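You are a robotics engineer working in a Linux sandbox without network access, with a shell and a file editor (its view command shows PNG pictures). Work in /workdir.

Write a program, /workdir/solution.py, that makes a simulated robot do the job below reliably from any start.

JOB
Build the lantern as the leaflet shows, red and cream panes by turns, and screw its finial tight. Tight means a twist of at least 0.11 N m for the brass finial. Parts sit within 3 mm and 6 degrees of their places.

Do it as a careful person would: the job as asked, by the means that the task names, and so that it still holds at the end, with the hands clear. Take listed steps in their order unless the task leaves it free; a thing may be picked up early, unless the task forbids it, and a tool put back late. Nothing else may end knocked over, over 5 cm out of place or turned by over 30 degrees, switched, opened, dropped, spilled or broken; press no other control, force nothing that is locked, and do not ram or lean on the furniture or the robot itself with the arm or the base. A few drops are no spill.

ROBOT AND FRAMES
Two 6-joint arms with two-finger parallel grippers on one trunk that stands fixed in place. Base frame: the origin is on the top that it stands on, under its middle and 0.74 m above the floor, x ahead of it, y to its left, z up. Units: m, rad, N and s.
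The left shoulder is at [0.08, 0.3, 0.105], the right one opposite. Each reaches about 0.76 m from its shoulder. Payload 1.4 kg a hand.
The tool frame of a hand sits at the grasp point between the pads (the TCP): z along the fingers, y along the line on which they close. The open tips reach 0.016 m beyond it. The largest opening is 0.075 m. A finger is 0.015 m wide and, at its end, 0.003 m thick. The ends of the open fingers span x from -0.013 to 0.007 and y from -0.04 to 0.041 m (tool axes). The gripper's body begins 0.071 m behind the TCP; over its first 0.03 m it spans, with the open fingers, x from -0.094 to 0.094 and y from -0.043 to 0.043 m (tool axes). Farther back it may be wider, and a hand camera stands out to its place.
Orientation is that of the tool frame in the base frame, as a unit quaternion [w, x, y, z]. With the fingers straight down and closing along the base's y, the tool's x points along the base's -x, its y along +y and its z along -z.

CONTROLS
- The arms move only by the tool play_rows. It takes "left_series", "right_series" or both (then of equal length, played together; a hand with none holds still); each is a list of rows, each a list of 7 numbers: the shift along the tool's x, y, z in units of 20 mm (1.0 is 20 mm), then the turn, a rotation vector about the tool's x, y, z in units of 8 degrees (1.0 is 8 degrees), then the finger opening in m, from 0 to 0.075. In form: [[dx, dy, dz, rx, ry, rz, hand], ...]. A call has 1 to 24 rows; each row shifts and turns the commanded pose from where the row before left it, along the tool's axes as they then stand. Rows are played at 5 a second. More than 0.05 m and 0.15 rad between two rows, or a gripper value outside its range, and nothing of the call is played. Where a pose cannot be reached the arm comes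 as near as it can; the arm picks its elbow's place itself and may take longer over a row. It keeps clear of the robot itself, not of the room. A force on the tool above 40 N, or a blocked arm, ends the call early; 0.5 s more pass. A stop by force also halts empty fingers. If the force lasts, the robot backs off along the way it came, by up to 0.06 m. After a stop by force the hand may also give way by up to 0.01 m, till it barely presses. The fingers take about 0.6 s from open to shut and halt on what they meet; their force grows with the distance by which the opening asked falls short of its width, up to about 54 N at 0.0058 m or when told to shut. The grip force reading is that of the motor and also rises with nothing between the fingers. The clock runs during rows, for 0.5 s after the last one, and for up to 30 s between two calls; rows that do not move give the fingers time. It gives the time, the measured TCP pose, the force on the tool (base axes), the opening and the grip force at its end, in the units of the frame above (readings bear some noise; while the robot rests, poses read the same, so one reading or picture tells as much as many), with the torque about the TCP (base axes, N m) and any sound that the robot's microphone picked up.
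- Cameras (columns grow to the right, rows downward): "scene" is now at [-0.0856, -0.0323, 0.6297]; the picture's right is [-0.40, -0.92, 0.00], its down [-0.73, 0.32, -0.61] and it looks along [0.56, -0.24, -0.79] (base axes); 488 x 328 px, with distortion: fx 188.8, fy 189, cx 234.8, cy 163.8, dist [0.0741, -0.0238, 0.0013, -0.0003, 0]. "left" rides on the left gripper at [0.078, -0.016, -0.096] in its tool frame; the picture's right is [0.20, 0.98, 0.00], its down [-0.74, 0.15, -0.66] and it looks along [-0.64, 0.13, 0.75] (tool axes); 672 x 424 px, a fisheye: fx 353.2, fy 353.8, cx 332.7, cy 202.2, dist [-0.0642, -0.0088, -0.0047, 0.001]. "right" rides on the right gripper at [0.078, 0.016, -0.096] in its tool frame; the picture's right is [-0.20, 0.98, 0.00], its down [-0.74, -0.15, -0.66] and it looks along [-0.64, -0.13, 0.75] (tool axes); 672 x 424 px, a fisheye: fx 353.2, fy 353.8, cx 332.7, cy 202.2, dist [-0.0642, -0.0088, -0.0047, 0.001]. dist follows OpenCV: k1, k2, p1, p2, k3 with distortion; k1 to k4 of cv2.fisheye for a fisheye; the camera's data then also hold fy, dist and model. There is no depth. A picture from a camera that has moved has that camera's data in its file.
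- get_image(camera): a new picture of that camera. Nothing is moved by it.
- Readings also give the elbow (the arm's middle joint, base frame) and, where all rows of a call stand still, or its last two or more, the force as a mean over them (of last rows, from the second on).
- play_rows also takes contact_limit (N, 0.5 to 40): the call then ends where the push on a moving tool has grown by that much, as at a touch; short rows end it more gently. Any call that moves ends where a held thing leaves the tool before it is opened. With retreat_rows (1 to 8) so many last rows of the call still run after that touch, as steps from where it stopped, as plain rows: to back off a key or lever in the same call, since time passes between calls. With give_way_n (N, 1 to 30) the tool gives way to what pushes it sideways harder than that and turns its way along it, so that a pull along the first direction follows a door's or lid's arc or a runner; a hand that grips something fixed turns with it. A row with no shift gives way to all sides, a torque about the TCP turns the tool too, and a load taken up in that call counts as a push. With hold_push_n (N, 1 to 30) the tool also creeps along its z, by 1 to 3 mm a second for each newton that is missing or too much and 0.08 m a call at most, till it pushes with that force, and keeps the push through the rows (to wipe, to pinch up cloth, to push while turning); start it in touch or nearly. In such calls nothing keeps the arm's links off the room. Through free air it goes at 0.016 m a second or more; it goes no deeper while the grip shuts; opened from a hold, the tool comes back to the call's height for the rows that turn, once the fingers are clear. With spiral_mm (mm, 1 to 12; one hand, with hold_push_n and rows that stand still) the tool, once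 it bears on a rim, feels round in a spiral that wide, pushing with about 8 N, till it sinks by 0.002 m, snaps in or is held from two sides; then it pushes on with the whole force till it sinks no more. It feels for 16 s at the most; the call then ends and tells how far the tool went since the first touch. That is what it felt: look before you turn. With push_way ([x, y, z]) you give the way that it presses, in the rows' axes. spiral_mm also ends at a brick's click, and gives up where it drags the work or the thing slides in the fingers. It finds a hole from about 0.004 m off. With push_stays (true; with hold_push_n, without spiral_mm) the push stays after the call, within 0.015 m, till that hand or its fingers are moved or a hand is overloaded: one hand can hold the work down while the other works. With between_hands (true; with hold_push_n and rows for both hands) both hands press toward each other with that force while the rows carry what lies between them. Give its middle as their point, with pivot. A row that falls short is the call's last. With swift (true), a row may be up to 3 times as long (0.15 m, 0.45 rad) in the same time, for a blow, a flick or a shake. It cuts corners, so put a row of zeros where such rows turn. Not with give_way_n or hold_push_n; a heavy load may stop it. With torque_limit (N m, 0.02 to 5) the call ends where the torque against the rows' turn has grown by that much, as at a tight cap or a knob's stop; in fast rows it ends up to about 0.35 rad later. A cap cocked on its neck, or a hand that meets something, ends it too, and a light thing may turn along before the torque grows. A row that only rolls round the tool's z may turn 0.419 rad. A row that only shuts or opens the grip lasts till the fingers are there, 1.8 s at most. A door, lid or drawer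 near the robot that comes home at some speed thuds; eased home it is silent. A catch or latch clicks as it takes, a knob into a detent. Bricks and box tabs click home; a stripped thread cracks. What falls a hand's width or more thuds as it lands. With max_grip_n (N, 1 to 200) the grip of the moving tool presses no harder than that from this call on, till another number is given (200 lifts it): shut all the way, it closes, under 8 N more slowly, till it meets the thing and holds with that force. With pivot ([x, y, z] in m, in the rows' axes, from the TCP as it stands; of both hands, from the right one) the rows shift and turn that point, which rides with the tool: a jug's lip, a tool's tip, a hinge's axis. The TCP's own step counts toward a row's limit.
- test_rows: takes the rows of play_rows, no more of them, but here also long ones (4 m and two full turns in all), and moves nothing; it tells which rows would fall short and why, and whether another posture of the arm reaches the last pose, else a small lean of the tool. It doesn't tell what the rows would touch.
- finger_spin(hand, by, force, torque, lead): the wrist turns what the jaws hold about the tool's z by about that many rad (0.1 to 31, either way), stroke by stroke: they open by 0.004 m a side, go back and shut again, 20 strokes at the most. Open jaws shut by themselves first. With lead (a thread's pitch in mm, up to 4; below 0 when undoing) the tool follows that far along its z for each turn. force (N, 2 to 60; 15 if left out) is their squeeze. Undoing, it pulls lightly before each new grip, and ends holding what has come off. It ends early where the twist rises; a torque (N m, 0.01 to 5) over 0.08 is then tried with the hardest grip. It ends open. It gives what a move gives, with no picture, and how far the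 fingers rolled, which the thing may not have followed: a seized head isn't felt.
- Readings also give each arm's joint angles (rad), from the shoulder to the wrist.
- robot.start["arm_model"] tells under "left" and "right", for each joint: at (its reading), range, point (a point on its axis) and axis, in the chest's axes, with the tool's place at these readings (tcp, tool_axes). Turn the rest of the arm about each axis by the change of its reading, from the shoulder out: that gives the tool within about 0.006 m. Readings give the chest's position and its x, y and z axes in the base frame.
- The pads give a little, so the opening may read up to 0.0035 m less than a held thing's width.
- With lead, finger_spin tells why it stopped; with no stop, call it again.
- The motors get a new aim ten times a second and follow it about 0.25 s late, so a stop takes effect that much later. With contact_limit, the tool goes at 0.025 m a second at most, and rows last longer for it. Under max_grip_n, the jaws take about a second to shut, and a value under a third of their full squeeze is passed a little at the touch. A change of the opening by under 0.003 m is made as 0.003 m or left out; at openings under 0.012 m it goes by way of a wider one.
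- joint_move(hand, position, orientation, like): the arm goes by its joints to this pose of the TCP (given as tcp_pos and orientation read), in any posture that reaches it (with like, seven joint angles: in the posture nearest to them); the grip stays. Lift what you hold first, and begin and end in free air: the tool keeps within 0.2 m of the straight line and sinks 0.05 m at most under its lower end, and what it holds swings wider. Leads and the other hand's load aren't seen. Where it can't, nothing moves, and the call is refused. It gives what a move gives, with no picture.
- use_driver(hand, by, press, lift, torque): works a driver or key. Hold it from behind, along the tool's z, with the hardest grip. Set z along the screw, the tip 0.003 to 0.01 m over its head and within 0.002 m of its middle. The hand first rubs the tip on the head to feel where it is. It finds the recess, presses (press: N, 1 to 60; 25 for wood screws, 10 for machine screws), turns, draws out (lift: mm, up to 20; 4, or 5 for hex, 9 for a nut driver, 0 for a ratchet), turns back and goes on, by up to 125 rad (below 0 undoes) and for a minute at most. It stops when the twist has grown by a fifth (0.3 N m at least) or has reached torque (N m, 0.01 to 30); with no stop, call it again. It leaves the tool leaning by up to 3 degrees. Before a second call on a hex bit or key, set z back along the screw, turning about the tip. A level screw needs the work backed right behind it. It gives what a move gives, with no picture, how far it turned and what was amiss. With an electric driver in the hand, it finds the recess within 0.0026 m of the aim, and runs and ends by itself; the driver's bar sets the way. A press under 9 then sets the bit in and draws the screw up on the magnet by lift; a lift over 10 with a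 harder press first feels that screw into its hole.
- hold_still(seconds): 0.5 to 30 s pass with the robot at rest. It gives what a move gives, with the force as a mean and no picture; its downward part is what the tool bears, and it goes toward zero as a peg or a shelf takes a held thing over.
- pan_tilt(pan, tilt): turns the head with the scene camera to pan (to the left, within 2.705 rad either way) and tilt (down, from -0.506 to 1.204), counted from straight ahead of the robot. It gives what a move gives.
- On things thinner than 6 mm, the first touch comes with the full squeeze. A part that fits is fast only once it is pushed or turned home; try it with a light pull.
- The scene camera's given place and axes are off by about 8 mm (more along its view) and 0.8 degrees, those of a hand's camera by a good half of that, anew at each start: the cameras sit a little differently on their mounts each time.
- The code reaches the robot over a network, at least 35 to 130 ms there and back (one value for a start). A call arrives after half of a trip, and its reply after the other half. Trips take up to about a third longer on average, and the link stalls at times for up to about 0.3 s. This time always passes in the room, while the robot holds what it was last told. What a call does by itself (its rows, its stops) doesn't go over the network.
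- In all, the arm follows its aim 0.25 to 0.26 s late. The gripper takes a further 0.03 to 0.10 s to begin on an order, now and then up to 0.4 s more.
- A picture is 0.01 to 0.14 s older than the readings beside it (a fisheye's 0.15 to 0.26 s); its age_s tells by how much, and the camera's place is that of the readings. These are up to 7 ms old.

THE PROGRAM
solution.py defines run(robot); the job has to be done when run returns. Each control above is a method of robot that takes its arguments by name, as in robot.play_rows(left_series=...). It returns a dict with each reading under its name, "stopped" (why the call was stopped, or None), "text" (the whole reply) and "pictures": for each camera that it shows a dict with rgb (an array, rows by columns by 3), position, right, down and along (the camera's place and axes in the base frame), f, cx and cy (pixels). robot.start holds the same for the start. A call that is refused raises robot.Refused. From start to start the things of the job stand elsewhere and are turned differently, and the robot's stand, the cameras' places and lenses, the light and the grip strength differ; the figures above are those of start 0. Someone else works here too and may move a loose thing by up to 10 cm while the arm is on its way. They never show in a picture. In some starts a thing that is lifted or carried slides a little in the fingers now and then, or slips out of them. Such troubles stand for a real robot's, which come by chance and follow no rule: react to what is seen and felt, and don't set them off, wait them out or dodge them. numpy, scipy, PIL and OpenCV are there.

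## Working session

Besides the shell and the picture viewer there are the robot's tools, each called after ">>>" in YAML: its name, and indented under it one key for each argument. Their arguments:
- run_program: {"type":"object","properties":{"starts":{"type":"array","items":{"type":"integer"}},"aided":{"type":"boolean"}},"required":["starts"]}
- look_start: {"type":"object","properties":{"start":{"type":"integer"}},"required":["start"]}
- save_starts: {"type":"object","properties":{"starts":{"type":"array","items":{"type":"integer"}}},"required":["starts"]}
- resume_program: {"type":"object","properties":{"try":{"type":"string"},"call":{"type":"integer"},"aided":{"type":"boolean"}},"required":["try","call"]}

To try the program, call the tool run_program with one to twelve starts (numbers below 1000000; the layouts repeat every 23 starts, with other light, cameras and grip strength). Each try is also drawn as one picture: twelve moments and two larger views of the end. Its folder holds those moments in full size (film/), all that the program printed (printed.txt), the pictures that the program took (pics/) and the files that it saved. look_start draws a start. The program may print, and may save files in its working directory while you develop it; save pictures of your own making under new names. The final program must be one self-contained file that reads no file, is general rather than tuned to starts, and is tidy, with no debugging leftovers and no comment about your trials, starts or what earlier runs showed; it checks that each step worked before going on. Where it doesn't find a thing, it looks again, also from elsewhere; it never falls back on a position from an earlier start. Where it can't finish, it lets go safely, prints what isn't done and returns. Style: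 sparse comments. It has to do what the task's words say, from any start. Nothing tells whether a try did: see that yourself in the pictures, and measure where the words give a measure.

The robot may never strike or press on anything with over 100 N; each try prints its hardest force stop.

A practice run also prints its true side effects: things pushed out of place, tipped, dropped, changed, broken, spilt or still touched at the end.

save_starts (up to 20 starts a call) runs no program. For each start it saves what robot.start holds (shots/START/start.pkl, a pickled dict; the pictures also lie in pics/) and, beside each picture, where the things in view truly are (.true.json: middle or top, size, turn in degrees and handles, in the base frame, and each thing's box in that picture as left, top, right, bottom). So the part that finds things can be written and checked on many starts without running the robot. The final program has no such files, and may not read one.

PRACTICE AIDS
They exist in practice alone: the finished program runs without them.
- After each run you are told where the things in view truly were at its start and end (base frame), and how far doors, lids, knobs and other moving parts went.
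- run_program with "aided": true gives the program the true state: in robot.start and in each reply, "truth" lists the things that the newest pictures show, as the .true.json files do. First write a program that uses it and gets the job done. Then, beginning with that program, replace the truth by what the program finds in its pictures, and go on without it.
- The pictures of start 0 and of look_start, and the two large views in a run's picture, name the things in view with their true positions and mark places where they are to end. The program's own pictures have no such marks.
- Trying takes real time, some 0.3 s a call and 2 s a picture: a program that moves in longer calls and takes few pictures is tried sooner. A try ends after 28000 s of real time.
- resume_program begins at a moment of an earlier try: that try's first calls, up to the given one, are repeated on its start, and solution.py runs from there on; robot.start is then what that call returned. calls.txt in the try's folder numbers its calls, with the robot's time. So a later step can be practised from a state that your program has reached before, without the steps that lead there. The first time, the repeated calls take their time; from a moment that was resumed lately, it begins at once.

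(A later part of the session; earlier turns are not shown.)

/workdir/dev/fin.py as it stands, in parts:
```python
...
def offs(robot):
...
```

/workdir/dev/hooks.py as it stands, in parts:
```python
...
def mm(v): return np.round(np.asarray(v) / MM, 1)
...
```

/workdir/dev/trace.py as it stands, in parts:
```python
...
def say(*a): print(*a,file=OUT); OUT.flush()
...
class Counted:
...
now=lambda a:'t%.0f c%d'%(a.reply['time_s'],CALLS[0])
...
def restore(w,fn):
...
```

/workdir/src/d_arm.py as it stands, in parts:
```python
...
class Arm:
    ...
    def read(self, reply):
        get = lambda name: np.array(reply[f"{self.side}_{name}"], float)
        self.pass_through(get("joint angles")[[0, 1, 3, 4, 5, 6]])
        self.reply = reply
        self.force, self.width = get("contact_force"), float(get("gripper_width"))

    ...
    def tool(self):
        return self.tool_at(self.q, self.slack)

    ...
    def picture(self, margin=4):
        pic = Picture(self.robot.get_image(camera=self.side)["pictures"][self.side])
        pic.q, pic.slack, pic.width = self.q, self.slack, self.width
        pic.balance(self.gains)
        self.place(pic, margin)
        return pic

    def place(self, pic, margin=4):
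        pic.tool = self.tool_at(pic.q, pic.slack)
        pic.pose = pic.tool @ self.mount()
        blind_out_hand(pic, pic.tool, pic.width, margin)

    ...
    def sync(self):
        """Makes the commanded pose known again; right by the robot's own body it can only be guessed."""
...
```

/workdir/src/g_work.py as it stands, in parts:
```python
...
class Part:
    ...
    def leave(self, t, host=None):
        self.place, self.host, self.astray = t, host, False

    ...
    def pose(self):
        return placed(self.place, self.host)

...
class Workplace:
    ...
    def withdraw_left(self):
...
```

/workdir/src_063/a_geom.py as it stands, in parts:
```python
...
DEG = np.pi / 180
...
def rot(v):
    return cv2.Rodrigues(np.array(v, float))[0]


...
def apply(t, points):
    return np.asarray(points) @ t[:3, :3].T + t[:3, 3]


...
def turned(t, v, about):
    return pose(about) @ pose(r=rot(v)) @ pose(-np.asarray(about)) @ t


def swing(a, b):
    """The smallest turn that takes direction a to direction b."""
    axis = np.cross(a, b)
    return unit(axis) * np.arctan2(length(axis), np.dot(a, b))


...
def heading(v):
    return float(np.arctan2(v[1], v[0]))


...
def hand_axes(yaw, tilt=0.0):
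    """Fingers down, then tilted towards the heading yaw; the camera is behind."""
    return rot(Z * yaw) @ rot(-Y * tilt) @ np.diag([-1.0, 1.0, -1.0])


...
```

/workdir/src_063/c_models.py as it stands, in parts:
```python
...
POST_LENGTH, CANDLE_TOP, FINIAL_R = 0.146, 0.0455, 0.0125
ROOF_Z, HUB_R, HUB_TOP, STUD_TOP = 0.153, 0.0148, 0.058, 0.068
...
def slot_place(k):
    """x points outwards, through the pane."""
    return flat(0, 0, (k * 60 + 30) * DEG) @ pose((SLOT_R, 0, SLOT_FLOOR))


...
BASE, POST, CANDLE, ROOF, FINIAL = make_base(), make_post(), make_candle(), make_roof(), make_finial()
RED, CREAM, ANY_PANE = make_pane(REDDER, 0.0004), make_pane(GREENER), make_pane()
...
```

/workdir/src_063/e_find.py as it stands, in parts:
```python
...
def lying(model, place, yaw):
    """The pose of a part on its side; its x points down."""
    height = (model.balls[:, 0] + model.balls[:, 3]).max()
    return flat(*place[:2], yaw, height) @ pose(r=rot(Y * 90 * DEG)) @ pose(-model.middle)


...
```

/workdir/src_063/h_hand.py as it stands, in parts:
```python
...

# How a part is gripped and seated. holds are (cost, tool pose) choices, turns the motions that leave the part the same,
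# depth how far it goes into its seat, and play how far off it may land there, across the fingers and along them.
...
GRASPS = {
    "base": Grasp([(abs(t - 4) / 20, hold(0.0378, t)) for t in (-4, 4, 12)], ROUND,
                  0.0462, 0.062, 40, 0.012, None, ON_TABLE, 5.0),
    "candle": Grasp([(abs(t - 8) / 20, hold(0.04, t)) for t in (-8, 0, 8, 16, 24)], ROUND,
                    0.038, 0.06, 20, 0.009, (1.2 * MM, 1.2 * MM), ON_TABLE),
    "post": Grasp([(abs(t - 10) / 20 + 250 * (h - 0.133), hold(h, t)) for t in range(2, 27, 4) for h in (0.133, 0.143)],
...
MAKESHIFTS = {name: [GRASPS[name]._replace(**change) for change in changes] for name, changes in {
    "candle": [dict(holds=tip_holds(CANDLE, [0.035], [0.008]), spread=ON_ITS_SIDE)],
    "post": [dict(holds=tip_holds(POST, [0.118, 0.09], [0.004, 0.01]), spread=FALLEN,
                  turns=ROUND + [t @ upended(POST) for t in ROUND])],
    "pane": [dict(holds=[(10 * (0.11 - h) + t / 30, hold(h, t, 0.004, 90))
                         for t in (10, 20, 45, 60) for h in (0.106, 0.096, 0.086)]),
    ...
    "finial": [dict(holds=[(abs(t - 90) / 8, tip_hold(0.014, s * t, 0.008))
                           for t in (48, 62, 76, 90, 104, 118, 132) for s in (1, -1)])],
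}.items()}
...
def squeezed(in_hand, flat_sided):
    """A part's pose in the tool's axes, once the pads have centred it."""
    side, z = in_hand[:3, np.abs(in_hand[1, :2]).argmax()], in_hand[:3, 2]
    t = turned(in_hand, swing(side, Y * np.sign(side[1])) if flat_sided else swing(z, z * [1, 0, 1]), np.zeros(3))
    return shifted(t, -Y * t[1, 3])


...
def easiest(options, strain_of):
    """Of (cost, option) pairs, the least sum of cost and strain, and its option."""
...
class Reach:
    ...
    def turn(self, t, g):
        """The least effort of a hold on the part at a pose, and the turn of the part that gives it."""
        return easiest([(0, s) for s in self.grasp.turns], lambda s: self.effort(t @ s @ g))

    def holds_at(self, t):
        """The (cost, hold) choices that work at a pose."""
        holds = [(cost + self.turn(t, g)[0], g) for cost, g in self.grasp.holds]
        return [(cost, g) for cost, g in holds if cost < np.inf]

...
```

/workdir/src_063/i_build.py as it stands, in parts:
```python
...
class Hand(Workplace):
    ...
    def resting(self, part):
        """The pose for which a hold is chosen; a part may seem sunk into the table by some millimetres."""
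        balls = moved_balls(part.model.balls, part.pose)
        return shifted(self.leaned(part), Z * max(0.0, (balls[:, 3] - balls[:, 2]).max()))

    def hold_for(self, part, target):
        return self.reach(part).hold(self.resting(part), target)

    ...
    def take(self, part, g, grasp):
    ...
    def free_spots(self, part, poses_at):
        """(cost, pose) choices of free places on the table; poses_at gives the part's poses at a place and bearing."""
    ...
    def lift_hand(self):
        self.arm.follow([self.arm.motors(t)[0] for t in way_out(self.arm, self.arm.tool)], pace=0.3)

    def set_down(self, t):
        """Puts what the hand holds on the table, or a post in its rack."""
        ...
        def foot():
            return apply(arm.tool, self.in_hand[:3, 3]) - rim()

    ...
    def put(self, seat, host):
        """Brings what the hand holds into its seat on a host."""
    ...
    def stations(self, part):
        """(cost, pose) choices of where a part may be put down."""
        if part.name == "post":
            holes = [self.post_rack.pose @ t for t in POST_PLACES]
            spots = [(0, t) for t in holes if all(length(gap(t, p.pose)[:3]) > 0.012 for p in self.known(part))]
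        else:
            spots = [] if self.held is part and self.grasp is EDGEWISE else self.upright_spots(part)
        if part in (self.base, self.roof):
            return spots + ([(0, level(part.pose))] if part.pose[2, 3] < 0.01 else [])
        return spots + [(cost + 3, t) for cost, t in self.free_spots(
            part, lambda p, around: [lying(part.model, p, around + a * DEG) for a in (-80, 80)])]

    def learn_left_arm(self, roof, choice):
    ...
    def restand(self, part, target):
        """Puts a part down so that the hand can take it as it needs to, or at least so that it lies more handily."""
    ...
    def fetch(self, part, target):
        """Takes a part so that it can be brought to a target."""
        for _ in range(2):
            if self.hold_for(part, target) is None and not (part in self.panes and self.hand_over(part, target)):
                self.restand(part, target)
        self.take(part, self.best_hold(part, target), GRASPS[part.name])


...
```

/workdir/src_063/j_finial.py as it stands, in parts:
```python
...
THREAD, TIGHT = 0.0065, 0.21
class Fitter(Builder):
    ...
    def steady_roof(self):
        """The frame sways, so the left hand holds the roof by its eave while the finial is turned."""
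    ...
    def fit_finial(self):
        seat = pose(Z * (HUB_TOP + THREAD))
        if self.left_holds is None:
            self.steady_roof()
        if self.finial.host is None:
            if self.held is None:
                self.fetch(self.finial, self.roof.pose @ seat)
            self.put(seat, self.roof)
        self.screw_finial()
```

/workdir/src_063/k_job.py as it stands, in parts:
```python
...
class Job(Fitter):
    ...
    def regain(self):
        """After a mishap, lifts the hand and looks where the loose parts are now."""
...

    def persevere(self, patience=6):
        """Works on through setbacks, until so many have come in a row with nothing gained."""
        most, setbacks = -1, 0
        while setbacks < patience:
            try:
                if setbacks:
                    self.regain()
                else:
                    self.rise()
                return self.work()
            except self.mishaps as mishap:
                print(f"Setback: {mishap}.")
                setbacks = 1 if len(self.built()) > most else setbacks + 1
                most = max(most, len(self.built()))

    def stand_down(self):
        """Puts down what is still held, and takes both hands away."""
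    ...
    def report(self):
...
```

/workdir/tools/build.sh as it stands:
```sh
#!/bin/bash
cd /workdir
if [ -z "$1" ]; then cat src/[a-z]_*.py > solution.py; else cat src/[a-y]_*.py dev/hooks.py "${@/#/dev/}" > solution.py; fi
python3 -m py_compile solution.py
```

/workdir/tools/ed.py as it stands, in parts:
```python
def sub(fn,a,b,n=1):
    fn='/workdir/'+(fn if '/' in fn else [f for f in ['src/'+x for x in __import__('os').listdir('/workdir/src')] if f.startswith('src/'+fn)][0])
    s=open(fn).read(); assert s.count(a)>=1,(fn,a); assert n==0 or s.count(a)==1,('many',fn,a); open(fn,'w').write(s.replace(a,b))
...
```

```bash
cd /workdir; cat tools/sweep.py; echo ----; cat /tmp/sw2.py; echo ----; cat tools/ed.py; grep -n "def lying" -A8 src/*.py; grep -n "^SLID\|^ON_ITS_SIDE\|^ON_TABLE" src/*.py; grep -n "def find_finial" -A22 src/e_find.py
```

```text
from st import *
import json,time,glob
def layout(S):
    T={}
    for f in sorted(glob.glob(f'/workdir/shots/{S}/pics/*.true.json')):
        for t in json.load(open(f))['things']: T[(t['name'],tuple(t['centre']))]=t
    return list(T.values())
def job(S,rng,sig=2.7,more=(0,0)):
    w=state('/workdir/runs/049_start50/state_c43.pkl'); T=layout(S)
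    one=lambda n:[t for t in T if t['name']==n]
    ps=np.array([t['centre'] for t in T if t['name'].endswith('silk pane')]); po=np.array([t['centre'] for t in T if t['name']=='lantern post'])
    dy=ps[0,1]+.382; dx=-.05 if dy<-.12 else 0
    posts=flat(.23+dx,.023+dy,0); panes=flat(.3395+dx,-.382+dy,0)
    ex=rng.normal(0,.008); S_=pose((ex+more[0],more[1],0))
    posts,panes=S_@posts,S_@panes
    w.post_rack.leave(posts); w.rack.leave(panes)
    for p,t in zip(w.posts,sorted(POST_PLACES,key=lambda t:t[:2,3]@(0.3,1))): p.leave(posts@t)
    leaflet = pose(X * (w.panes[-1].pose[0, 3] + 0.062), rot(Y * 15 * DEG))
    w.fixed = [moved_solid(POST_RACK.solids[-1], posts), moved_solid(PANE_RACK.solids[-1], panes),
                      box_solid((0, -1, -0.1), (0.3, 1, 0.5), leaflet),
                      box_solid((0.12, posts[1, 3] + 0.1, 0), (1, 1, 0.07)),
                      box_solid((-0.075, -0.045, 0), (0.015, 0.045, 0.7))]
    for p,n in((w.base,'lantern base'),(w.roof,'lantern roof'),(w.candle,'electric candle')):
        t=one(n)[0]; p.leave(S_@flat(*t['centre'][:2],t['yaw']*DEG))
    t=one('brass finial')[0]
    w.finial.leave(S_@(lying(FINIAL,t['centre'],rng.uniform(0,6.3) if rng.random()<.7 else t['yaw']*DEG) if t['tilt']>45 else flat(*t['centre'][:2],0)))
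    for a in (w.arm,w.other):
        a.errors=USUAL.copy(); a.errors[3:6]=np.clip(rng.normal(0,sig,3),-5.5,5.5)*DEG; a.errors[1:3]=rng.normal(0,.5,2)*DEG; a.doubt=0
    w.other.doubt=.04
    w.arm.q=w.arm.motors(reaching('right',.25,10,.205,0,15))[0]
    return w
LOG=[]
def patch(w):
    def travel(tool):
        path=w.way_to(tool)
        if not path: raise Trouble('no free way (%s spare %.3f)'%(w.held and w.held.name,w.arm.motors(tool)[1]))
        w.arm.q=path[-1]
    def at(tool): w.arm.q=w.arm.motors(tool)[0]
    def take(part,g,grasp):
        w.planned_hold=g; g=inv(part.pose)@w.leaned(part)@g; w.grasp=grasp; w.arm.opening=grasp.opening
        travel(way_out(w.arm,part.pose@g)[-1]); tool=part.pose@g
        sp=w.arm.motors(tool)[1]
        if sp<.02: LOG.append('%s tight %.3f'%(part.name,sp))
        if grasp is not GRASPS[part.name]: LOG.append('MAKESHIFT %s w%.0f'%(part.name,grasp.width*1e3))
        w.held=part; w.in_hand=squeezed(inv(tool)@part.pose,part.name=='pane'); w.arm.opening=0; at(shifted(tool,Z*(grasp.depth+.006)))
    def let_go(t,host=None):
        tool=t@inv(w.in_hand); w.arm.opening=w.grasp.opening-.004; w.held.leave(t if host is None else inv(host.pose)@t,host); w.held=None; at(way_out(w.arm,tool)[-1])
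    def set_down(t):
        travel(shifted(t@inv(w.in_hand),Z*.018)); let_go(t)
    def put(seat,host):
        w.look=lambda h:(None,0.0)
        part=w.held
        turn=w.reach(part,w.grasp).turn(placed(seat,host),inv(w.in_hand))[1]
        if turn is None: raise Trouble('awry '+part.name)
        ts,aside=seat@turn,.008*Z
        if host is w.base and (part.name == "pane" or part.name == "post" and len(w.racked()) < 6):
            aside = 0.032 * unit(host.pose[:3, :3] @ seat[:3, 3] * [1, 1, 0]) + 0.002 * Z
        travel(eased(w.arm,w.over(ts,host,.005,aside)))
        sp=min(w.arm.motors(w.over(ts,host,h))[1] for h in(.006,-w.grasp.depth))
        if sp<.02: LOG.append('put %s tight %.3f'%(part.name,sp))
        let_go(placed(ts,host),host)
    def straighten():
        w.arm.opening=.032
        for p in w.panes: travel(way_out(w.arm,p.pose@w.best_hold(p,p.pose))[-1])
    def steady():
        w.arm.opening=OPEN
        travel(reaching("right", 0.25, bearing_from("right", w.base.pose[:3, 3]) / DEG - 55, 0.2, 0, 15))
        with w.left_hand() as arm:
            arm.doubt=0; ways=ways_to_pinch(Room(arm,w.solids(*w.built()),None,OPEN),w.roof.pose); arm.opening=OPEN
            if not ways: raise Trouble('no pinch')
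            *way,pinch=ways[0][1]; LOG.append('pinch %.0f/%.0f'%(ways[0][0]*1e3,length((way[0]-pinch)[:3,3])*1e3))
            for b in way: travel(b)
            arm.opening=.005; at(pinch); arm.width=.005
        w.left_holds=w.roof
    def screw():
        w.arm.opening=.042; travel(w.round_finial(30))
        for z in (THREAD,0):
            w.finial.leave(pose(Z*(HUB_TOP+z)),w.roof); room=w.room(w.finial)
            s=[w.arm.motors(w.round_finial(y)) for y in range(-42,55,8)]
            sp,c=min(x[1] for x in s),min(room.clearance(x[0]) for x in s)
            if sp<.02 or c<.002: LOG.append('stroke spare %.3f clear %.4f'%(sp,c))
    w.travel,w.take,w.set_down,w.put,w.straighten_panes,w.steady_roof,w.screw_finial=travel,take,set_down,put,straighten,steady,screw
    w.open_to=lambda o:setattr(w.arm,'opening',o); w.see=lambda *a:None; w.see_lantern=lambda p:None; w.check_roof=lambda:None; w.arm.picture=lambda *a:None
    w.withdraw_left=lambda:None
if __name__=='__main__':
    for seed in range(int(sys.argv[1]),int(sys.argv[2])):
        S=[0,2,3,5,7,8,11,14,15,16,17,24,27][seed%13]; rng=np.random.default_rng(seed); LOG.clear(); t0=time.time()
        w=job(S,rng); patch(w)
        try: w.build_frame(); w.fit_finial(); r='ok'
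        except Trouble as e: r='FAIL %s built %d'%(e,len(w.built()))
        print(seed,'S',S,(w.arm.errors[3:6]/DEG).round(1),r,LOG,'base r %.2f b %.0f'%(radius_from('right',w.base.pose[:3,3]),bearing_from('right',w.base.pose[:3,3])/DEG),'%.0fs'%(time.time()-t0),flush=True)
----
import sys; sys.path.insert(0,'/workdir/tools')
import sweep as SW
from st import *
import time
calls=[]; R=Room.route
def route(self,s,g,m):
    p=R(self,s,g,m); calls.append((m,p is not None)); return p
Room.route=route
W=Workplace.way_to; ST=[]
def way_to(w,tool):
    calls.clear(); t0=time.time(); steps=W(w,tool); dt=time.time()-t0
    if not steps: return steps
    arm,room=w.arm,w.room(); q=arm.q.copy(); e,b=arm.friction(q); aim=q+e-np.sign(steps[0]-q)*b; out=[]
    for nxt in arm.lead(steps):
        for s in np.linspace(0,1,5)[1:]:
            a=aim+(nxt-aim)*s; e,b=arm.friction(q); q=np.clip(q,a-e-1.3*b,a-e+1.3*b); out.append(q)
        aim=nxt
    c=np.array([room.clearance(q) for q in out]); far=np.array([min(length((arm.tool_at(q)-arm.tool_at(x))[:2,3]) for x in (arm.q,steps[-1]))>.015 for q in out])
    ST.append((arm.side[0],w.held.name if w.held else '-',calls[-1][0],len(calls),len(steps),min(room.clearance(arm.q),room.clearance(steps[-1])),c.min(),c[far].min() if far.any() else 1,dt))
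    return steps
Workplace.way_to=way_to
for seed in range(int(sys.argv[1]),int(sys.argv[2])):
    S=[0,2,3,5,7,8,11,14,15,16,17,24,27][seed%13]; rng=np.random.default_rng(seed); SW.LOG.clear(); ST.clear(); t0=time.time()
    w=SW.job(S,rng); SW.patch(w)
    try: w.build_frame(); w.fit_finial(); r='ok'
    except Trouble as e: r='FAIL %s built %d'%(e,len(w.built()))
    print(seed,'S',S,r,SW.LOG,'%.0fs'%(time.time()-t0),'n',len(ST),'steps',sum(s[4] for s in ST),'max dt %.1f'%max(s[-1] for s in ST),flush=True)
    for s in ST:
        if s[3]>1 or s[7]<.013 or s[6]<.005 or s[4]>40: print('    %s %-7s m %.3f tries %d steps %d ends %.1f min %.1f far %.1f dt %.1f'%(s[:5]+tuple(np.array(s[5:8])*1e3)+s[8:]),flush=True)
----
def sub(fn,a,b,n=1):
    fn='/workdir/'+(fn if '/' in fn else [f for f in ['src/'+x for x in __import__('os').listdir('/workdir/src')] if f.startswith('src/'+fn)][0])
    s=open(fn).read(); assert s.count(a)>=1,(fn,a); assert n==0 or s.count(a)==1,('many',fn,a); open(fn,'w').write(s.replace(a,b))
def between(fn,a,b,new):
    fn='/workdir/'+(fn if '/' in fn else [f for f in ['src/'+x for x in __import__('os').listdir('/workdir/src')] if f.startswith('src/'+fn)][0])
    s=open(fn).read(); i=s.index(a); j=s.index(b,i) if b else len(s); open(fn,'w').write(s[:i]+new+s[j:])
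src/e_find.py:156:def lying(model, place, yaw):
src/e_find.py-157-    """The pose of a part on its side; its x points down."""
src/e_find.py-158-    height = (model.balls[:, 0] + model.balls[:, 3]).max()
src/e_find.py-159-    return flat(*place[:2], yaw, height) @ pose(r=rot(Y * 90 * DEG)) @ pose(-model.middle)
src/e_find.py-160-
src/e_find.py-161-
src/e_find.py-162-def find_finial(table, others, taken):
src/e_find.py-163-    def poses(p):
src/e_find.py-164-        yield [lying(FINIAL, p, yaw * DEG) @ pose(Z * 0.004) for yaw in range(0, 360, 15)], ON_ITS_SIDE
--
src/e_find.py:200:def lying_strays(table, model):
src/e_find.py-201-    """Rough poses of a part that lies flat, on the table or on a rack."""
src/e_find.py-202-    t = lying(model, np.zeros(2), 0)
src/e_find.py-203-    balls = moved_balls(model.balls, t)
src/e_find.py-204-    box = ((np.abs(balls[:, :2]) + balls[:, 3:]).max(0) + 0.008) * np.array([[1, 1], [-1, 1], [-1, -1], [1, -1]])
src/e_find.py-205-    around = np.vstack([spaced(a, b, int(length(a - b) / 0.003)) for a, b in zip(box, np.roll(box, 1, 0))])
src/e_find.py-206-    return [shifted(place @ t, Z * z) for z in (0.0, 0.015) for image in [table.level(model.tint, t[2, 3] + z)]
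src/e_find.py-207-            for place in table.pattern([(image, apply(t, model.tinted)[:, :2], 1), (image, around, -1)], 2)]
src/e_find.py-208-
src/e_find.py:139:ON_TABLE = np.r_[8 * MM, 8 * MM, 2 * MM, 0.5 * DEG, 0.5 * DEG, 5 * DEG]
src/e_find.py:140:ON_ITS_SIDE = np.r_[2 * MM, 8 * MM, 8 * MM, 12 * DEG, 1.5 * DEG, 1 * DEG]
src/e_find.py:141:SLID = np.r_[4 * MM, 0.2 * MM, 5 * MM, 0.1 * DEG, 6 * DEG, 0.1 * DEG]
162:def find_finial(table, others, taken):
163-    def poses(p):
164-        yield [lying(FINIAL, p, yaw * DEG) @ pose(Z * 0.004) for yaw in range(0, 360, 15)], ON_ITS_SIDE
165-        yield [flat(*p)], ON_TABLE
166-
167-    score = table.spot("brass", 0.013, 0.009, 0.027)
168-    return best_of((confirm(table.pics, FINIAL, guesses, spread, others, 22, reach=5)
169-                    for p, _ in table.peaks(score, 10, 0.025, taken) for guesses, spread in poses(p)), 0.8, 0.62)
170-
171-
172-def find_post_rack(table):
173-    wood = sum(table.level("wood", z) for z in (0.06, 0.09, 0.12)) / 3
174-    layers = [(wood, np.vstack([t[:2, 3] + hoops(inner, outer) for t in POST_PLACES]), weight)
175-              for inner, outer, weight in ((0, 0.004, 1), (0.014, 0.022, -1))]
176-    return best_of((confirm(table.pics, POST_RACK, [t], ON_TABLE, (), 100) for t in table.pattern(layers, 4)), 0.6, 0.4)
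177-
178-
179-def find_pane_rack(table):
180-    def bars(dx, ys):
181-        return np.array([t[:2, 3] + (x, y) for t in PANE_PLACES for x in dx for y in ys])
182-
183-    across = np.linspace(-0.024, 0.024, 17)
184-    wood, top = sum(table.level("wood", z) for z in (0.06, 0.09, 0.12)) / 3, table.level("wood", 0.132)
```

```bash
cd /workdir/tools; python3 - <<'EOF'
from ed import *
sub('h_','''# How a part is gripped and seated.''','''def skew_hold(skew, tilt):
    """A hold on the lying finial between its point and the rim of its foot."""
    middle = (0, -np.sign(skew) * FINIAL_R / 2, 0.0207)
    return pose(middle, rot(X * skew * DEG) @ hand_axes(0, tilt * DEG)) @ pose((0.0015, 0, -0.009))


# How a part is gripped and seated.''')
sub('h_','''                           for t in (48, 62, 76, 90, 104, 118, 132) for s in (1, -1)])],''','''                           for t in (48, 62, 76, 90, 104, 118, 132) for s in (1, -1)]),
               dict(holds=[(6 + abs(t - 90) / 8, skew_hold(skew, s * t))
                           for t in (62, 76, 90, 104, 118) for s in (1, -1) for skew in (60, -60)],
                    width=0.0405, opening=0.058)],''')
sub('h_','''    t = turned(in_hand, swing(side''','''    if abs(z[1]) > 0.7:
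        return in_hand
    t = turned(in_hand, swing(side''')
sub('i_','''        return spots + [(cost + 3, t) for cost, t in self.free_spots(
            part, lambda p, around: [lying(part.model, p, around + a * DEG) for a in (-80, 80)])]
''','''        spots += [(cost + 3, t) for cost, t in self.free_spots(
            part, lambda p, around: [lying(part.model, p, around + a * DEG) for a in (-80, 80)])]
        if part is self.finial:
            # The left arm will reach for the roof from its side.
            return [(cost + 60 * max(0.0, t[1, 3] - self.base.pose[1, 3]), t) for cost, t in spots]
        return spots
''')
sub('j_','''        seat = pose(Z * (HUB_TOP + THREAD))
        if self.left_holds is None:
            self.steady_roof()
        if self.finial.host is None:
            if self.held is None:
                self.fetch(self.finial, self.roof.pose @ seat)
            self.put(seat, self.roof)
''','''        finial, seat = self.finial, pose(Z * (HUB_TOP + THREAD))
        loose, target = finial.host is None and self.held is None, self.roof.pose @ seat
        if loose and self.hold_for(finial, target) is None:
            self.withdraw_left()
            self.restand(finial, target)
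        if self.left_holds is None:
            self.steady_roof()
        if loose:
            self.fetch(finial, target)
        if finial.host is None:
            self.put(seat, self.roof)
''')
EOF
cd /workdir; cat > dev/p26.py <<'EOF'
def probe(robot):
    E=eval(open('/workdir/dev/exp.txt').read())
    robot=Counted(robot); w=Job(robot); restore(w,'/workdir/dev/s94_c747.pkl'); arm=w.arm
    w.left_holds=w.roof; w.grasp=grasp=GRASPS['finial']; part=w.finial
    def fin(tag):
        arm.picture(); u=[t for t in arm.truth or [] if t['name']=='brass finial']
        est=arm.tool@w.in_hand if w.held else part.pose
        print(tag,now(arm),'w',arm.width,'est',mm(apply(est,Z*.0205)),'yaw %.0f'%(heading(est[:3,2])/DEG),[(t['centre'],t['yaw']+90,t['tilt']) for t in u])
    arm.sync(); w.lift_hand()
    rng=np.random.default_rng(E['seed']); plain,skew=MAKESHIFTS['finial']
    def move(grasp,wish):
        reach=w.reach(part,grasp); picks=sorted(reach.holds_at(w.resting(part)),key=lambda p:p[0])
        if not picks: print('no pick'); return False
        spots=w.free_spots(part,lambda p,a:[lying(FINIAL,p,rng.uniform(0,6.3)) for _ in range(3)])
        if grasp is skew: picks=[picks[rng.integers(len(picks))]]
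        def st(c):
            g,t=c; cost=reach.turn(t,g)[0]
            return cost if np.isinf(cost) else cost+easiest(wish.holds,lambda h:w.reach(part,wish).turn(t,h)[0])[0]-min(c for c,_ in wish.holds)
        g,t=easiest([(c+.3*m+rng.uniform(0,2),(g,t)) for c,g in picks[:4] for m,t in spots if t[1,3]<-.2],st)[1]
        part.leave(part.place@reach.turn(w.resting(part),g)[1])
        try:
            w.take(part,g,grasp); fin('taken %s tilt %.0f'%('skew' if grasp is skew else 'plain',np.arccos(-arm.tool[2,2])/DEG))
            w.set_down(t@reach.turn(t,g)[1]); fin(' set')
        except Trouble as e:
            print('!',e,arm.width); fin(' trouble'); w.regain(); fin(' regained')
        return True
    try:
        move(plain,skew)
        for k in range(E['n']): move(skew,skew) or move(plain,skew)
    except Exception as e:
        print('ERROR',repr(e)); print(traceback.format_exc())
EOF
echo "dict(seed=0,n=4)" > dev/exp.txt
tools/build.sh trace.py fin.py p26.py
```

```text
(no output)
```

>>> resume_program:
  try: "063_start94"
  call: 747
  aided: true

```text
start 94: the program ran to its end; ended at 1383 s after 135 calls; force stops 0; side effects: ln roof is still touched; picture: runs/068_start94/film.png
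truly, at the start (base frame, m): lantern base middle [0.409, -0.203, 0.016], turned 83.0 degrees; electric candle middle [0.261, -0.203, 0.033], turned -155.0 degrees; lantern post middle [0.207, 0.069, 0.075], turned -90.0 degrees; red silk pane middle [0.227, -0.382, 0.069], turned -90.0 degrees; lantern post middle [0.207, 0.023, 0.075], turned -90.0 degrees; cream silk pane middle [0.362, -0.382, 0.069], turned -90.0 degrees; lantern post middle [0.207, -0.023, 0.075], turned -90.0 degrees; red silk pane middle [0.272, -0.382, 0.069], turned -90.0 degrees; lantern post middle [0.253, 0.069, 0.075], turned -90.0 degrees; cream silk pane middle [0.407, -0.382, 0.069], turned -90.0 degrees; lantern post middle [0.253, 0.023, 0.075], turned -90.0 degrees; red silk pane middle [0.317, -0.382, 0.069], turned -90.0 degrees; lantern post middle [0.253, -0.023, 0.075], turned -90.0 degrees; cream silk pane middle [0.452, -0.382, 0.069], turned -90.0 degrees; lantern roof middle [0.399, 0.027, 0.034], turned -99.0 degrees; model leg middle [0.367, 0.348, 0.033], turned -90.0 degrees
truly, at the end (base frame, m): lantern base middle [0.292, -0.2, 0.016], turned 84.0 degrees; electric candle middle [0.292, -0.2, 0.051], turned -176.0 degrees; lantern post middle [0.235, -0.158, 0.092], turned -142.0 degrees; red silk pane middle [0.231, -0.194, 0.084], turned 84.0 degrees; lantern post middle [0.301, -0.129, 0.092], turned -112.0 degrees; cream silk pane middle [0.255, -0.25, 0.084], turned -37.0 degrees; red silk pane middle [0.317, -0.258, 0.084], turned 23.0 degrees; lantern post middle [0.227, -0.229, 0.092], turned -127.0 degrees; cream silk pane middle [0.267, -0.144, 0.084], turned 24.0 degrees; lantern post middle [0.285, -0.272, 0.092], turned -140.0 degrees; red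 silk pane middle [0.329, -0.15, 0.084], turned -36.0 degrees; lantern post middle [0.351, -0.243, 0.092], turned -141.0 degrees; cream silk pane middle [0.354, -0.208, 0.084], turned 83.0 degrees; lantern roof middle [0.294, -0.201, 0.188], turned -96.0 degrees; brass finial middle [0.416, -0.258, 0.012], turned 9.0 degrees; lantern leaflet middle [0.62, -0.177, 0.133], turned -90.0 degrees
taken plain tilt 1 t1190 c761 w 0.0235 est [ 433.5 -246.3   20.3] yaw -72 [([0.419, -0.258, 0.02], -71.0, 91)]
 set t1218 c775 w 0.0435 est [ 238.4 -450.1   13.8] yaw 18 [([0.224, -0.458, 0.012], 18.0, 90)]
taken skew tilt 28 t1239 c786 w 0.041 est [ 242.2 -451.6   19.5] yaw 19 [([0.225, -0.459, 0.017], 18.0, 90)]
 set t1260 c804 w 0.0535 est [ 318.7 -460.    13.1] yaw -6 [([0.301, -0.471, 0.012], -4.0, 90)]
taken skew tilt 13 t1281 c818 w 0.041 est [ 316.9 -463.6   21.3] yaw -3 [([0.3, -0.47, 0.019], -3.0, 90)]
 set t1298 c830 w 0.054 est [ 240.4 -449.2   13.8] yaw 26 [([0.223, -0.455, 0.012], 25.0, 90)]
taken skew tilt 29 t1317 c841 w 0.0413 est [ 241.5 -448.8   20.8] yaw 26 [([0.225, -0.456, 0.018], 24.0, 90)]
 set t1333 c854 w 0.0542 est [ 173.6 -465.6   14.6] yaw 14 [([0.156, -0.473, 0.012], 12.0, 90)]
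taken skew tilt 15 t1356 c868 w 0.0405 est [ 174.4 -467.4   22.1] yaw 12 [([0.156, -0.472, 0.02], 12.0, 90)]
 set t1383 c882 w 0.0545 est [ 430.4 -247.4   11.7] yaw 101 [([0.416, -0.258, 0.012], 99.0, 90)]
```

```bash
cd /workdir/tools; python3 - <<'EOF'
from ed import *
sub('h_','width=0.0405, opening=0.058','width=0.041, opening=0.058')
sub('k_','patience=6','patience=8')
EOF
cd /workdir; cat > dev/p27.py <<'EOF'
def probe(robot):
    E=eval(open('/workdir/dev/exp.txt').read())
    robot=Counted(robot); w=Job(robot); restore(w,'/workdir/dev/s94_c747.pkl'); arm=w.arm
    w.left_holds=w.roof; w.grasp=grasp=GRASPS['finial']; part=w.finial
    arm.sync(); w.lift_hand(); plain,skew=MAKESHIFTS['finial']
    def move(grasp,spots):
        reach=w.reach(part,grasp); picks=sorted(reach.holds_at(w.resting(part)),key=lambda p:p[0])
        g,t=easiest([(c+m,(g,t)) for c,g in picks for m,t in spots],lambda c:reach.turn(c[1],c[0])[0])[1]
        part.leave(part.place@reach.turn(w.resting(part),g)[1]); w.take(part,g,grasp); w.set_down(t@reach.turn(t,g)[1])
    try:
        if E['case']==1:
            move(plain,[(0,lying(FINIAL,(.31,-.465),a*DEG)) for a in(-30,0,30,150,180)])
            move(skew,[(abs(a),lying(FINIAL,(.436,-.241),(a-20)*DEG)) for a in(0,-8,8)])
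        else:
            w.withdraw_left()
            move(plain,[(0,lying(FINIAL,E['at'],a*DEG)) for a in range(0,360,30)])
            w.steady_roof()
        print('left at',mm(apply(part.pose,FINIAL.middle)),heading(part.pose[:3,2])/DEG,now(arm)); part.astray=True
        w.rise=w.regain; w.persevere(); w.stand_down(); w.report(); say(offs(robot))
    except Exception as e:
        print('ERROR',repr(e)); print(traceback.format_exc())
EOF
echo "dict(case=1)" > dev/exp.txt
tools/build.sh trace.py fin.py p27.py
```

```text
(no output)
```

>>> resume_program:
  try: "063_start94"
  call: 747
  aided: true

```text
start 94: the program ran to its end; ended at 1677 s after 255 calls; force stops 0; side effects: none; picture: runs/069_start94/film.png
truly, at the start (base frame, m): lantern base middle [0.409, -0.203, 0.016], turned 83.0 degrees; electric candle middle [0.261, -0.203, 0.033], turned -155.0 degrees; lantern post middle [0.207, 0.069, 0.075], turned -90.0 degrees; red silk pane middle [0.227, -0.382, 0.069], turned -90.0 degrees; lantern post middle [0.207, 0.023, 0.075], turned -90.0 degrees; cream silk pane middle [0.362, -0.382, 0.069], turned -90.0 degrees; lantern post middle [0.207, -0.023, 0.075], turned -90.0 degrees; red silk pane middle [0.272, -0.382, 0.069], turned -90.0 degrees; lantern post middle [0.253, 0.069, 0.075], turned -90.0 degrees; cream silk pane middle [0.407, -0.382, 0.069], turned -90.0 degrees; lantern post middle [0.253, 0.023, 0.075], turned -90.0 degrees; red silk pane middle [0.317, -0.382, 0.069], turned -90.0 degrees; lantern post middle [0.253, -0.023, 0.075], turned -90.0 degrees; cream silk pane middle [0.452, -0.382, 0.069], turned -90.0 degrees; lantern roof middle [0.399, 0.027, 0.034], turned -99.0 degrees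; model leg middle [0.367, 0.348, 0.033], turned -90.0 degrees
truly, at the end (base frame, m): lantern base middle [0.293, -0.2, 0.016], turned 84.0 degrees; electric candle middle [0.292, -0.2, 0.051], turned -176.0 degrees; lantern post middle [0.235, -0.158, 0.092], turned -141.0 degrees; red silk pane middle [0.231, -0.194, 0.084], turned 84.0 degrees; lantern post middle [0.301, -0.129, 0.092], turned -112.0 degrees; cream silk pane middle [0.255, -0.25, 0.084], turned -36.0 degrees; red silk pane middle [0.317, -0.258, 0.084], turned 24.0 degrees; lantern post middle [0.227, -0.229, 0.092], turned -127.0 degrees; cream silk pane middle [0.267, -0.144, 0.084], turned 24.0 degrees; lantern post middle [0.285, -0.271, 0.092], turned -139.0 degrees; lantern post middle [0.351, -0.242, 0.092], turned -141.0 degrees; cream silk pane middle [0.354, -0.207, 0.084], turned 83.0 degrees; lantern roof middle [0.294, -0.2, 0.187], turned -96.0 degrees; brass finial middle [0.421, -0.251, 0.012], turned -111.0 degrees; model leg middle [0.319, 0.348, 0.033], turned -90.0 degrees; model leg middle [0.271, 0.348, 0.033], turned -90.0 degrees
left at [ 435.5 -241.2   12.2] -20.021149188160027 t1244 c796
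Setback: max() iterable argument is empty.
Setback: max() iterable argument is empty.
Setback: max() iterable argument is empty.
Setback: max() iterable argument is empty.
Setback: max() iterable argument is empty.
Setback: max() iterable argument is empty.
Setback: max() iterable argument is empty.
Setback: max() iterable argument is empty.
Not done: 1 x finial not fitted, finial not tight.
```

```bash
cd /workdir; grep -n "^!" runs/069_start94/trace.txt | head -3; python3 - <<'EOF'
import re
s=open('/workdir/dev/p27.py').read()
s=s.replace("    arm.sync(); w.lift_hand(); plain","    for m,ks in((RED,(0,2,4)),(CREAM,(1,3,5))):\n        for p,k in zip([p for p in w.panes if p.model is m],ks): p.leave(slot_place(k),w.base)\n    arm.sync(); w.lift_hand(); plain")
open('/workdir/dev/p27.py','w').write(s)
EOF
tools/build.sh trace.py fin.py p27.py
```

```text
(no output)
```

>>> resume_program:
  try: "063_start94"
  call: 747
  aided: true

```text
start 94: the program ran to its end; ended at 2015 s after 433 calls; force stops 0; side effects: none; picture: runs/070_start94/film.png
truly, at the start (base frame, m): lantern base middle [0.409, -0.203, 0.016], turned 83.0 degrees; electric candle middle [0.261, -0.203, 0.033], turned -155.0 degrees; lantern post middle [0.207, 0.069, 0.075], turned -90.0 degrees; red silk pane middle [0.227, -0.382, 0.069], turned -90.0 degrees; lantern post middle [0.207, 0.023, 0.075], turned -90.0 degrees; cream silk pane middle [0.362, -0.382, 0.069], turned -90.0 degrees; lantern post middle [0.207, -0.023, 0.075], turned -90.0 degrees; red silk pane middle [0.272, -0.382, 0.069], turned -90.0 degrees; lantern post middle [0.253, 0.069, 0.075], turned -90.0 degrees; cream silk pane middle [0.407, -0.382, 0.069], turned -90.0 degrees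; lantern post middle [0.253, 0.023, 0.075], turned -90.0 degrees; red silk pane middle [0.317, -0.382, 0.069], turned -90.0 degrees; lantern post middle [0.253, -0.023, 0.075], turned -90.0 degrees; cream silk pane middle [0.452, -0.382, 0.069], turned -90.0 degrees; lantern roof middle [0.399, 0.027, 0.034], turned -99.0 degrees; model leg middle [0.367, 0.348, 0.033], turned -90.0 degrees
truly, at the end (base frame, m): lantern base middle [0.292, -0.2, 0.016], turned 84.0 degrees; electric candle middle [0.291, -0.2, 0.051], turned -176.0 degrees; lantern post middle [0.23, -0.151, 0.092], turned -141.0 degrees; red silk pane middle [0.234, -0.194, 0.084], turned 84.0 degrees; lantern post middle [0.297, -0.122, 0.092], turned -111.0 degrees; cream silk pane middle [0.252, -0.253, 0.084], turned -36.0 degrees; lantern post middle [0.355, -0.164, 0.092], turned -127.0 degrees; red silk pane middle [0.316, -0.258, 0.084], turned 23.0 degrees; lantern post middle [0.222, -0.222, 0.092], turned -128.0 degrees; cream silk pane middle [0.266, -0.144, 0.084], turned 24.0 degrees; lantern post middle [0.281, -0.265, 0.092], turned -144.0 degrees; lantern post middle [0.347, -0.236, 0.092], turned -138.0 degrees; cream silk pane middle [0.353, -0.203, 0.086], turned 83.0 degrees; lantern roof middle [0.285, -0.186, 0.188], turned -96.0 degrees; brass finial middle [0.285, -0.186, 0.232], turned -136.0 degrees; model leg middle [0.271, 0.348, 0.033], turned -90.0 degrees
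left at [ 435.1 -241.9   12.4] -20.085894022575786 t1242 c793
The lantern is built and its finial is tight.
```

```bash
cd /workdir; cut -c1-260 runs/070_start94/trace.txt | tail -90
```

```text
TAKE finial [ 423.  -227.8] tilt 90 h 0.014 w 25 lean 90 t1164 c749
  see 0 [ 0.2  2.2  1.4  0.2 -0.3  0. ] 0.96/74 true-est [-14.8 -10.1  -0.1] tilt 90/89.5
  see 1 [-0.7 -0.5  0.1  0.2  0.1 -0. ] 0.83/76 true-est [-14.3  -9.8  -0.8] tilt 90/89.5
  held 2 slid 1.2 [ 0.3  1.  -0.2 -0.   0.3  0.1] 0.55/62 used true-est [-14.3 -10.9  -0.8] tilt 90/89.9
  taken  0.0235 27.0
 SET [ 293.3 -455.4   12.7] lean 90 yaw -30 t1182 c760
  held 3 slid 0.1 [0. 0. 0. 0. 0. 0.] 0.83/59 kept true-est [-15.7  -8.   -2.5] tilt 90/89.7
  set  true-est [-15.7  -8.3  14.3] tilt 90/90.4 t1205 c772
TAKE finial [ 293.9 -454.4] tilt 90 h 0.020 w 41 lean 90 t1205 c772
  see 4 [ 0.9  1.2  1.6  0.1 -1.3 -0. ] 0.78/73 true-est [-16.6  -6.6  -1.3] tilt 90/89.1
  see 5 [-0.3  1.2  0.5 -0.5 -0.2  0. ] 0.69/78 true-est [-17.8  -7.5  -1.7] tilt 90/88.9
  held 6 slid 0.6 [ 0.4  0.3  0.3 -0.  -0.1 -0. ] 0.67/72 used true-est [-17.9  -7.3  -2.3] tilt 90/89.0
  taken  0.041 26.9
 SET [ 417.9 -234.4   12.7] lean 90 yaw -20 t1220 c781
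  held 7 slid 0.3 [ 0. -0. -0.  0.  0.  0.] 0.74/69 kept true-est [-15.1 -10.    0.1] tilt 91/90.2
  set  true-est [-16.2  -8.6  17.6] tilt 91/90.6 t1242 c793
* regain t1242 c793
  locate base  [ 1.6 -2.3  2.  -0.4 -0.5 -0.1] None true-est [-16.   -9.7  -2. ] tilt 0/0.6
  locate finial  [ 0.1  0.6 -2.6 -0.  -0.   0. ] None true-est [-13.1 -11.1  -0.3] tilt 90/90.6
TAKE finial [ 414.8 -233.8] tilt 90 h 0.020 w 41 lean 91 t1293 c824
  see 18 [ 0.7  0.   1.   0.1 -1.1  0. ] 0.77/73 true-est [-13.9 -10.8   0. ] tilt 90/89.4
  see 19 [-0.5 -0.3  0.5  0.2  0.3 -0. ] 0.74/78 true-est [-14.2 -10.3  -0.4] tilt 90/89.7
  held 20 slid 0.5 [-0.3  0.3  0.5  0.   0.5 -0. ] 0.64/72 used true-est [-15.4  -9.2  -0.6] tilt 91/90.4
  taken  0.041 25.9
 SET [ 305.7 -476.    12.7] lean 90 yaw 48 t1339 c836
  held 21 slid 2.2 [ 0.5  0.4  0.3 -0.  -8.2  0. ] 0.45/55 used true-est [-16.8  -8.2  -1.1] tilt 90/85.8
  set  true-est [-14.2  -6.4  14.9] tilt 90/89.7 t1366 c849
* steady_roof t1366 c849
 LEARN t1366 c849
  learnt  [0.  0.2 0.4 0.5 1.1 0.4] [13.6 11.8  0.   0.   0.  -0.1] t1386 c859
* fetch t1369 c877
TAKE finial [ 305.5 -475.8] tilt 64 h 0.017 w 25 lean 90 t1369 c877
  see 28 [ 0.7  2.8 -1.9  2.8 -0.4 -0. ] 0.51/76 true-est [-14.6  -8.2  -0.6] tilt 90/89.3
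  see 29 [ 2.1  0.3  0.4  1.6  1.1 -0. ] 0.42/78 true-est [-15.   -8.3   1.9] tilt 90/90.4
  held 30 slid 2.0 [ 1.6  0.3 -0.6 -0.1  0.9  0.1] 0.34/64 used true-est [-14.2  -7.4   0.7] tilt 90/91.5
  taken  0.0235 27.2
 PUT t1421 c888
  roof 31 [ 1.8  2.4 -0.4  0.3 -0.4 -0.4] 0.53/131
  held 31 slid 1.0 [ 0. -0.  0.  0.  0.  0.] 0.64/64 kept true-est [-14.5 -11.1  -0.7] tilt 2/1.0
  roof 32 [ 0.8  1.1 -2.4  0.7 -0.4 -0. ] 0.49/167
  held 32 slid 0.7 [ 0. -0.  0.  0.  0.  0.] 0.61/64 kept true-est [-15.5 -10.    1.8] tilt 1/2.0
  lower [0.2 2.1 8.2] -> [-1.3 -4.7  0.5] True F 0.8 t1458 c917
  roof 33 [ 1.1 -0.  -0.4  0.8 -0.2  1. ] 0.66/62
  DONE  true-est [-12.6  -9.6  -0.5] tilt 1/0.8
* screw_finial t1464 c922
  roof 34 [ 0.4  1.6 -0.3  0.7 -0.8  1.2] 0.71/167
  gap 6.3 0.56/62 [([0.295, -0.201, 0.239], -135.0, 1), ([0.295, -0.201, 0.188], -96.0, 1)] t1474 c926
  roof 35 [ 0.   1.9 -1.   0.4 -0.1  0.6] 0.74/176
  gap 5.3 0.67/63 [([0.292, -0.202, 0.237], -137.0, 1), ([0.292, -0.202, 0.188], -96.0, 1)] t1552 c962
  roof 36 [ 0.1  1.1 -0.2  0.4 -0.4  0.7] 0.71/166
  gap 4.3 0.67/63 [([0.293, -0.202, 0.237], -137.0, 1), ([0.292, -0.202, 0.188], -96.0, 1)] t1624 c993
  roof 37 [ 0.   1.9 -0.3  0.4 -0.3  0.8] 0.73/173
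  gap 3.3 0.63/63 [([0.292, -0.202, 0.235], -137.0, 1), ([0.292, -0.202, 0.188], -96.0, 1)] t1707 c1033
  roof 38 [-0.7  1.9 -0.8  0.5 -0.2  0.5] 0.74/171
  gap 2.2 0.57/63 [([0.292, -0.203, 0.235], -139.0, 1), ([0.292, -0.202, 0.188], -96.0, 1)] t1788 c1071
  roof 39 [-0.9  2.6 -1.4  0.5  0.   0.7] 0.71/175
  gap 1.1 0.62/63 [([0.292, -0.203, 0.233], -138.0, 1), ([0.291, -0.202, 0.188], -96.0, 1)] t1871 c1112
  roof 40 [-0.7  2.7 -1.   0.4 -0.1  0.7] 0.71/175
  gap 0.0 0.58/62 [([0.291, -0.203, 0.232], -135.0, 1), ([0.291, -0.202, 0.188], -96.0, 1)] t1965 c1152
   [screw_finial 1977.2] stopped in row 6 (right hand): the torque grew by the amount asked; the commanded pose is now the measured one
  stroke (54, -42, 0.5) True t1980 c1161
  roof 41 [-2.7  5.3 -0.8  0.7 -0.3 -0.3] 0.64/169
  gap 0.5 0.42/60 [([0.29, -0.203, 0.233], -136.0, 1), ([0.29, -0.203, 0.188], -97.0, 1)] t1981 c1163
   [screw_finial 1987.6] stopped in row 7 (right hand): the torque grew by the amount asked; the commanded pose is now the measured one
  stroke (54, -42, 0.5) True t1991 c1170
* stand_down t1993 c1171
base [0.292, -0.2] 84.0 | po1 [ 7 -3  0] 7 | pa1 [-4  0  0] 4 | po0 [6 3 0] 7 | pa2 [ 4 -1  0] 4 | pa3 [ 0 -2  0] 0 | po2 [ 1 -8  0] 7 | pa0 [-1  1  0] 0 | po3 [-6 -4  0] 7 | pa4 [-1  3  2] 5 | roof [ 13.   8. 188.] yaw -0 tilt 0
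```

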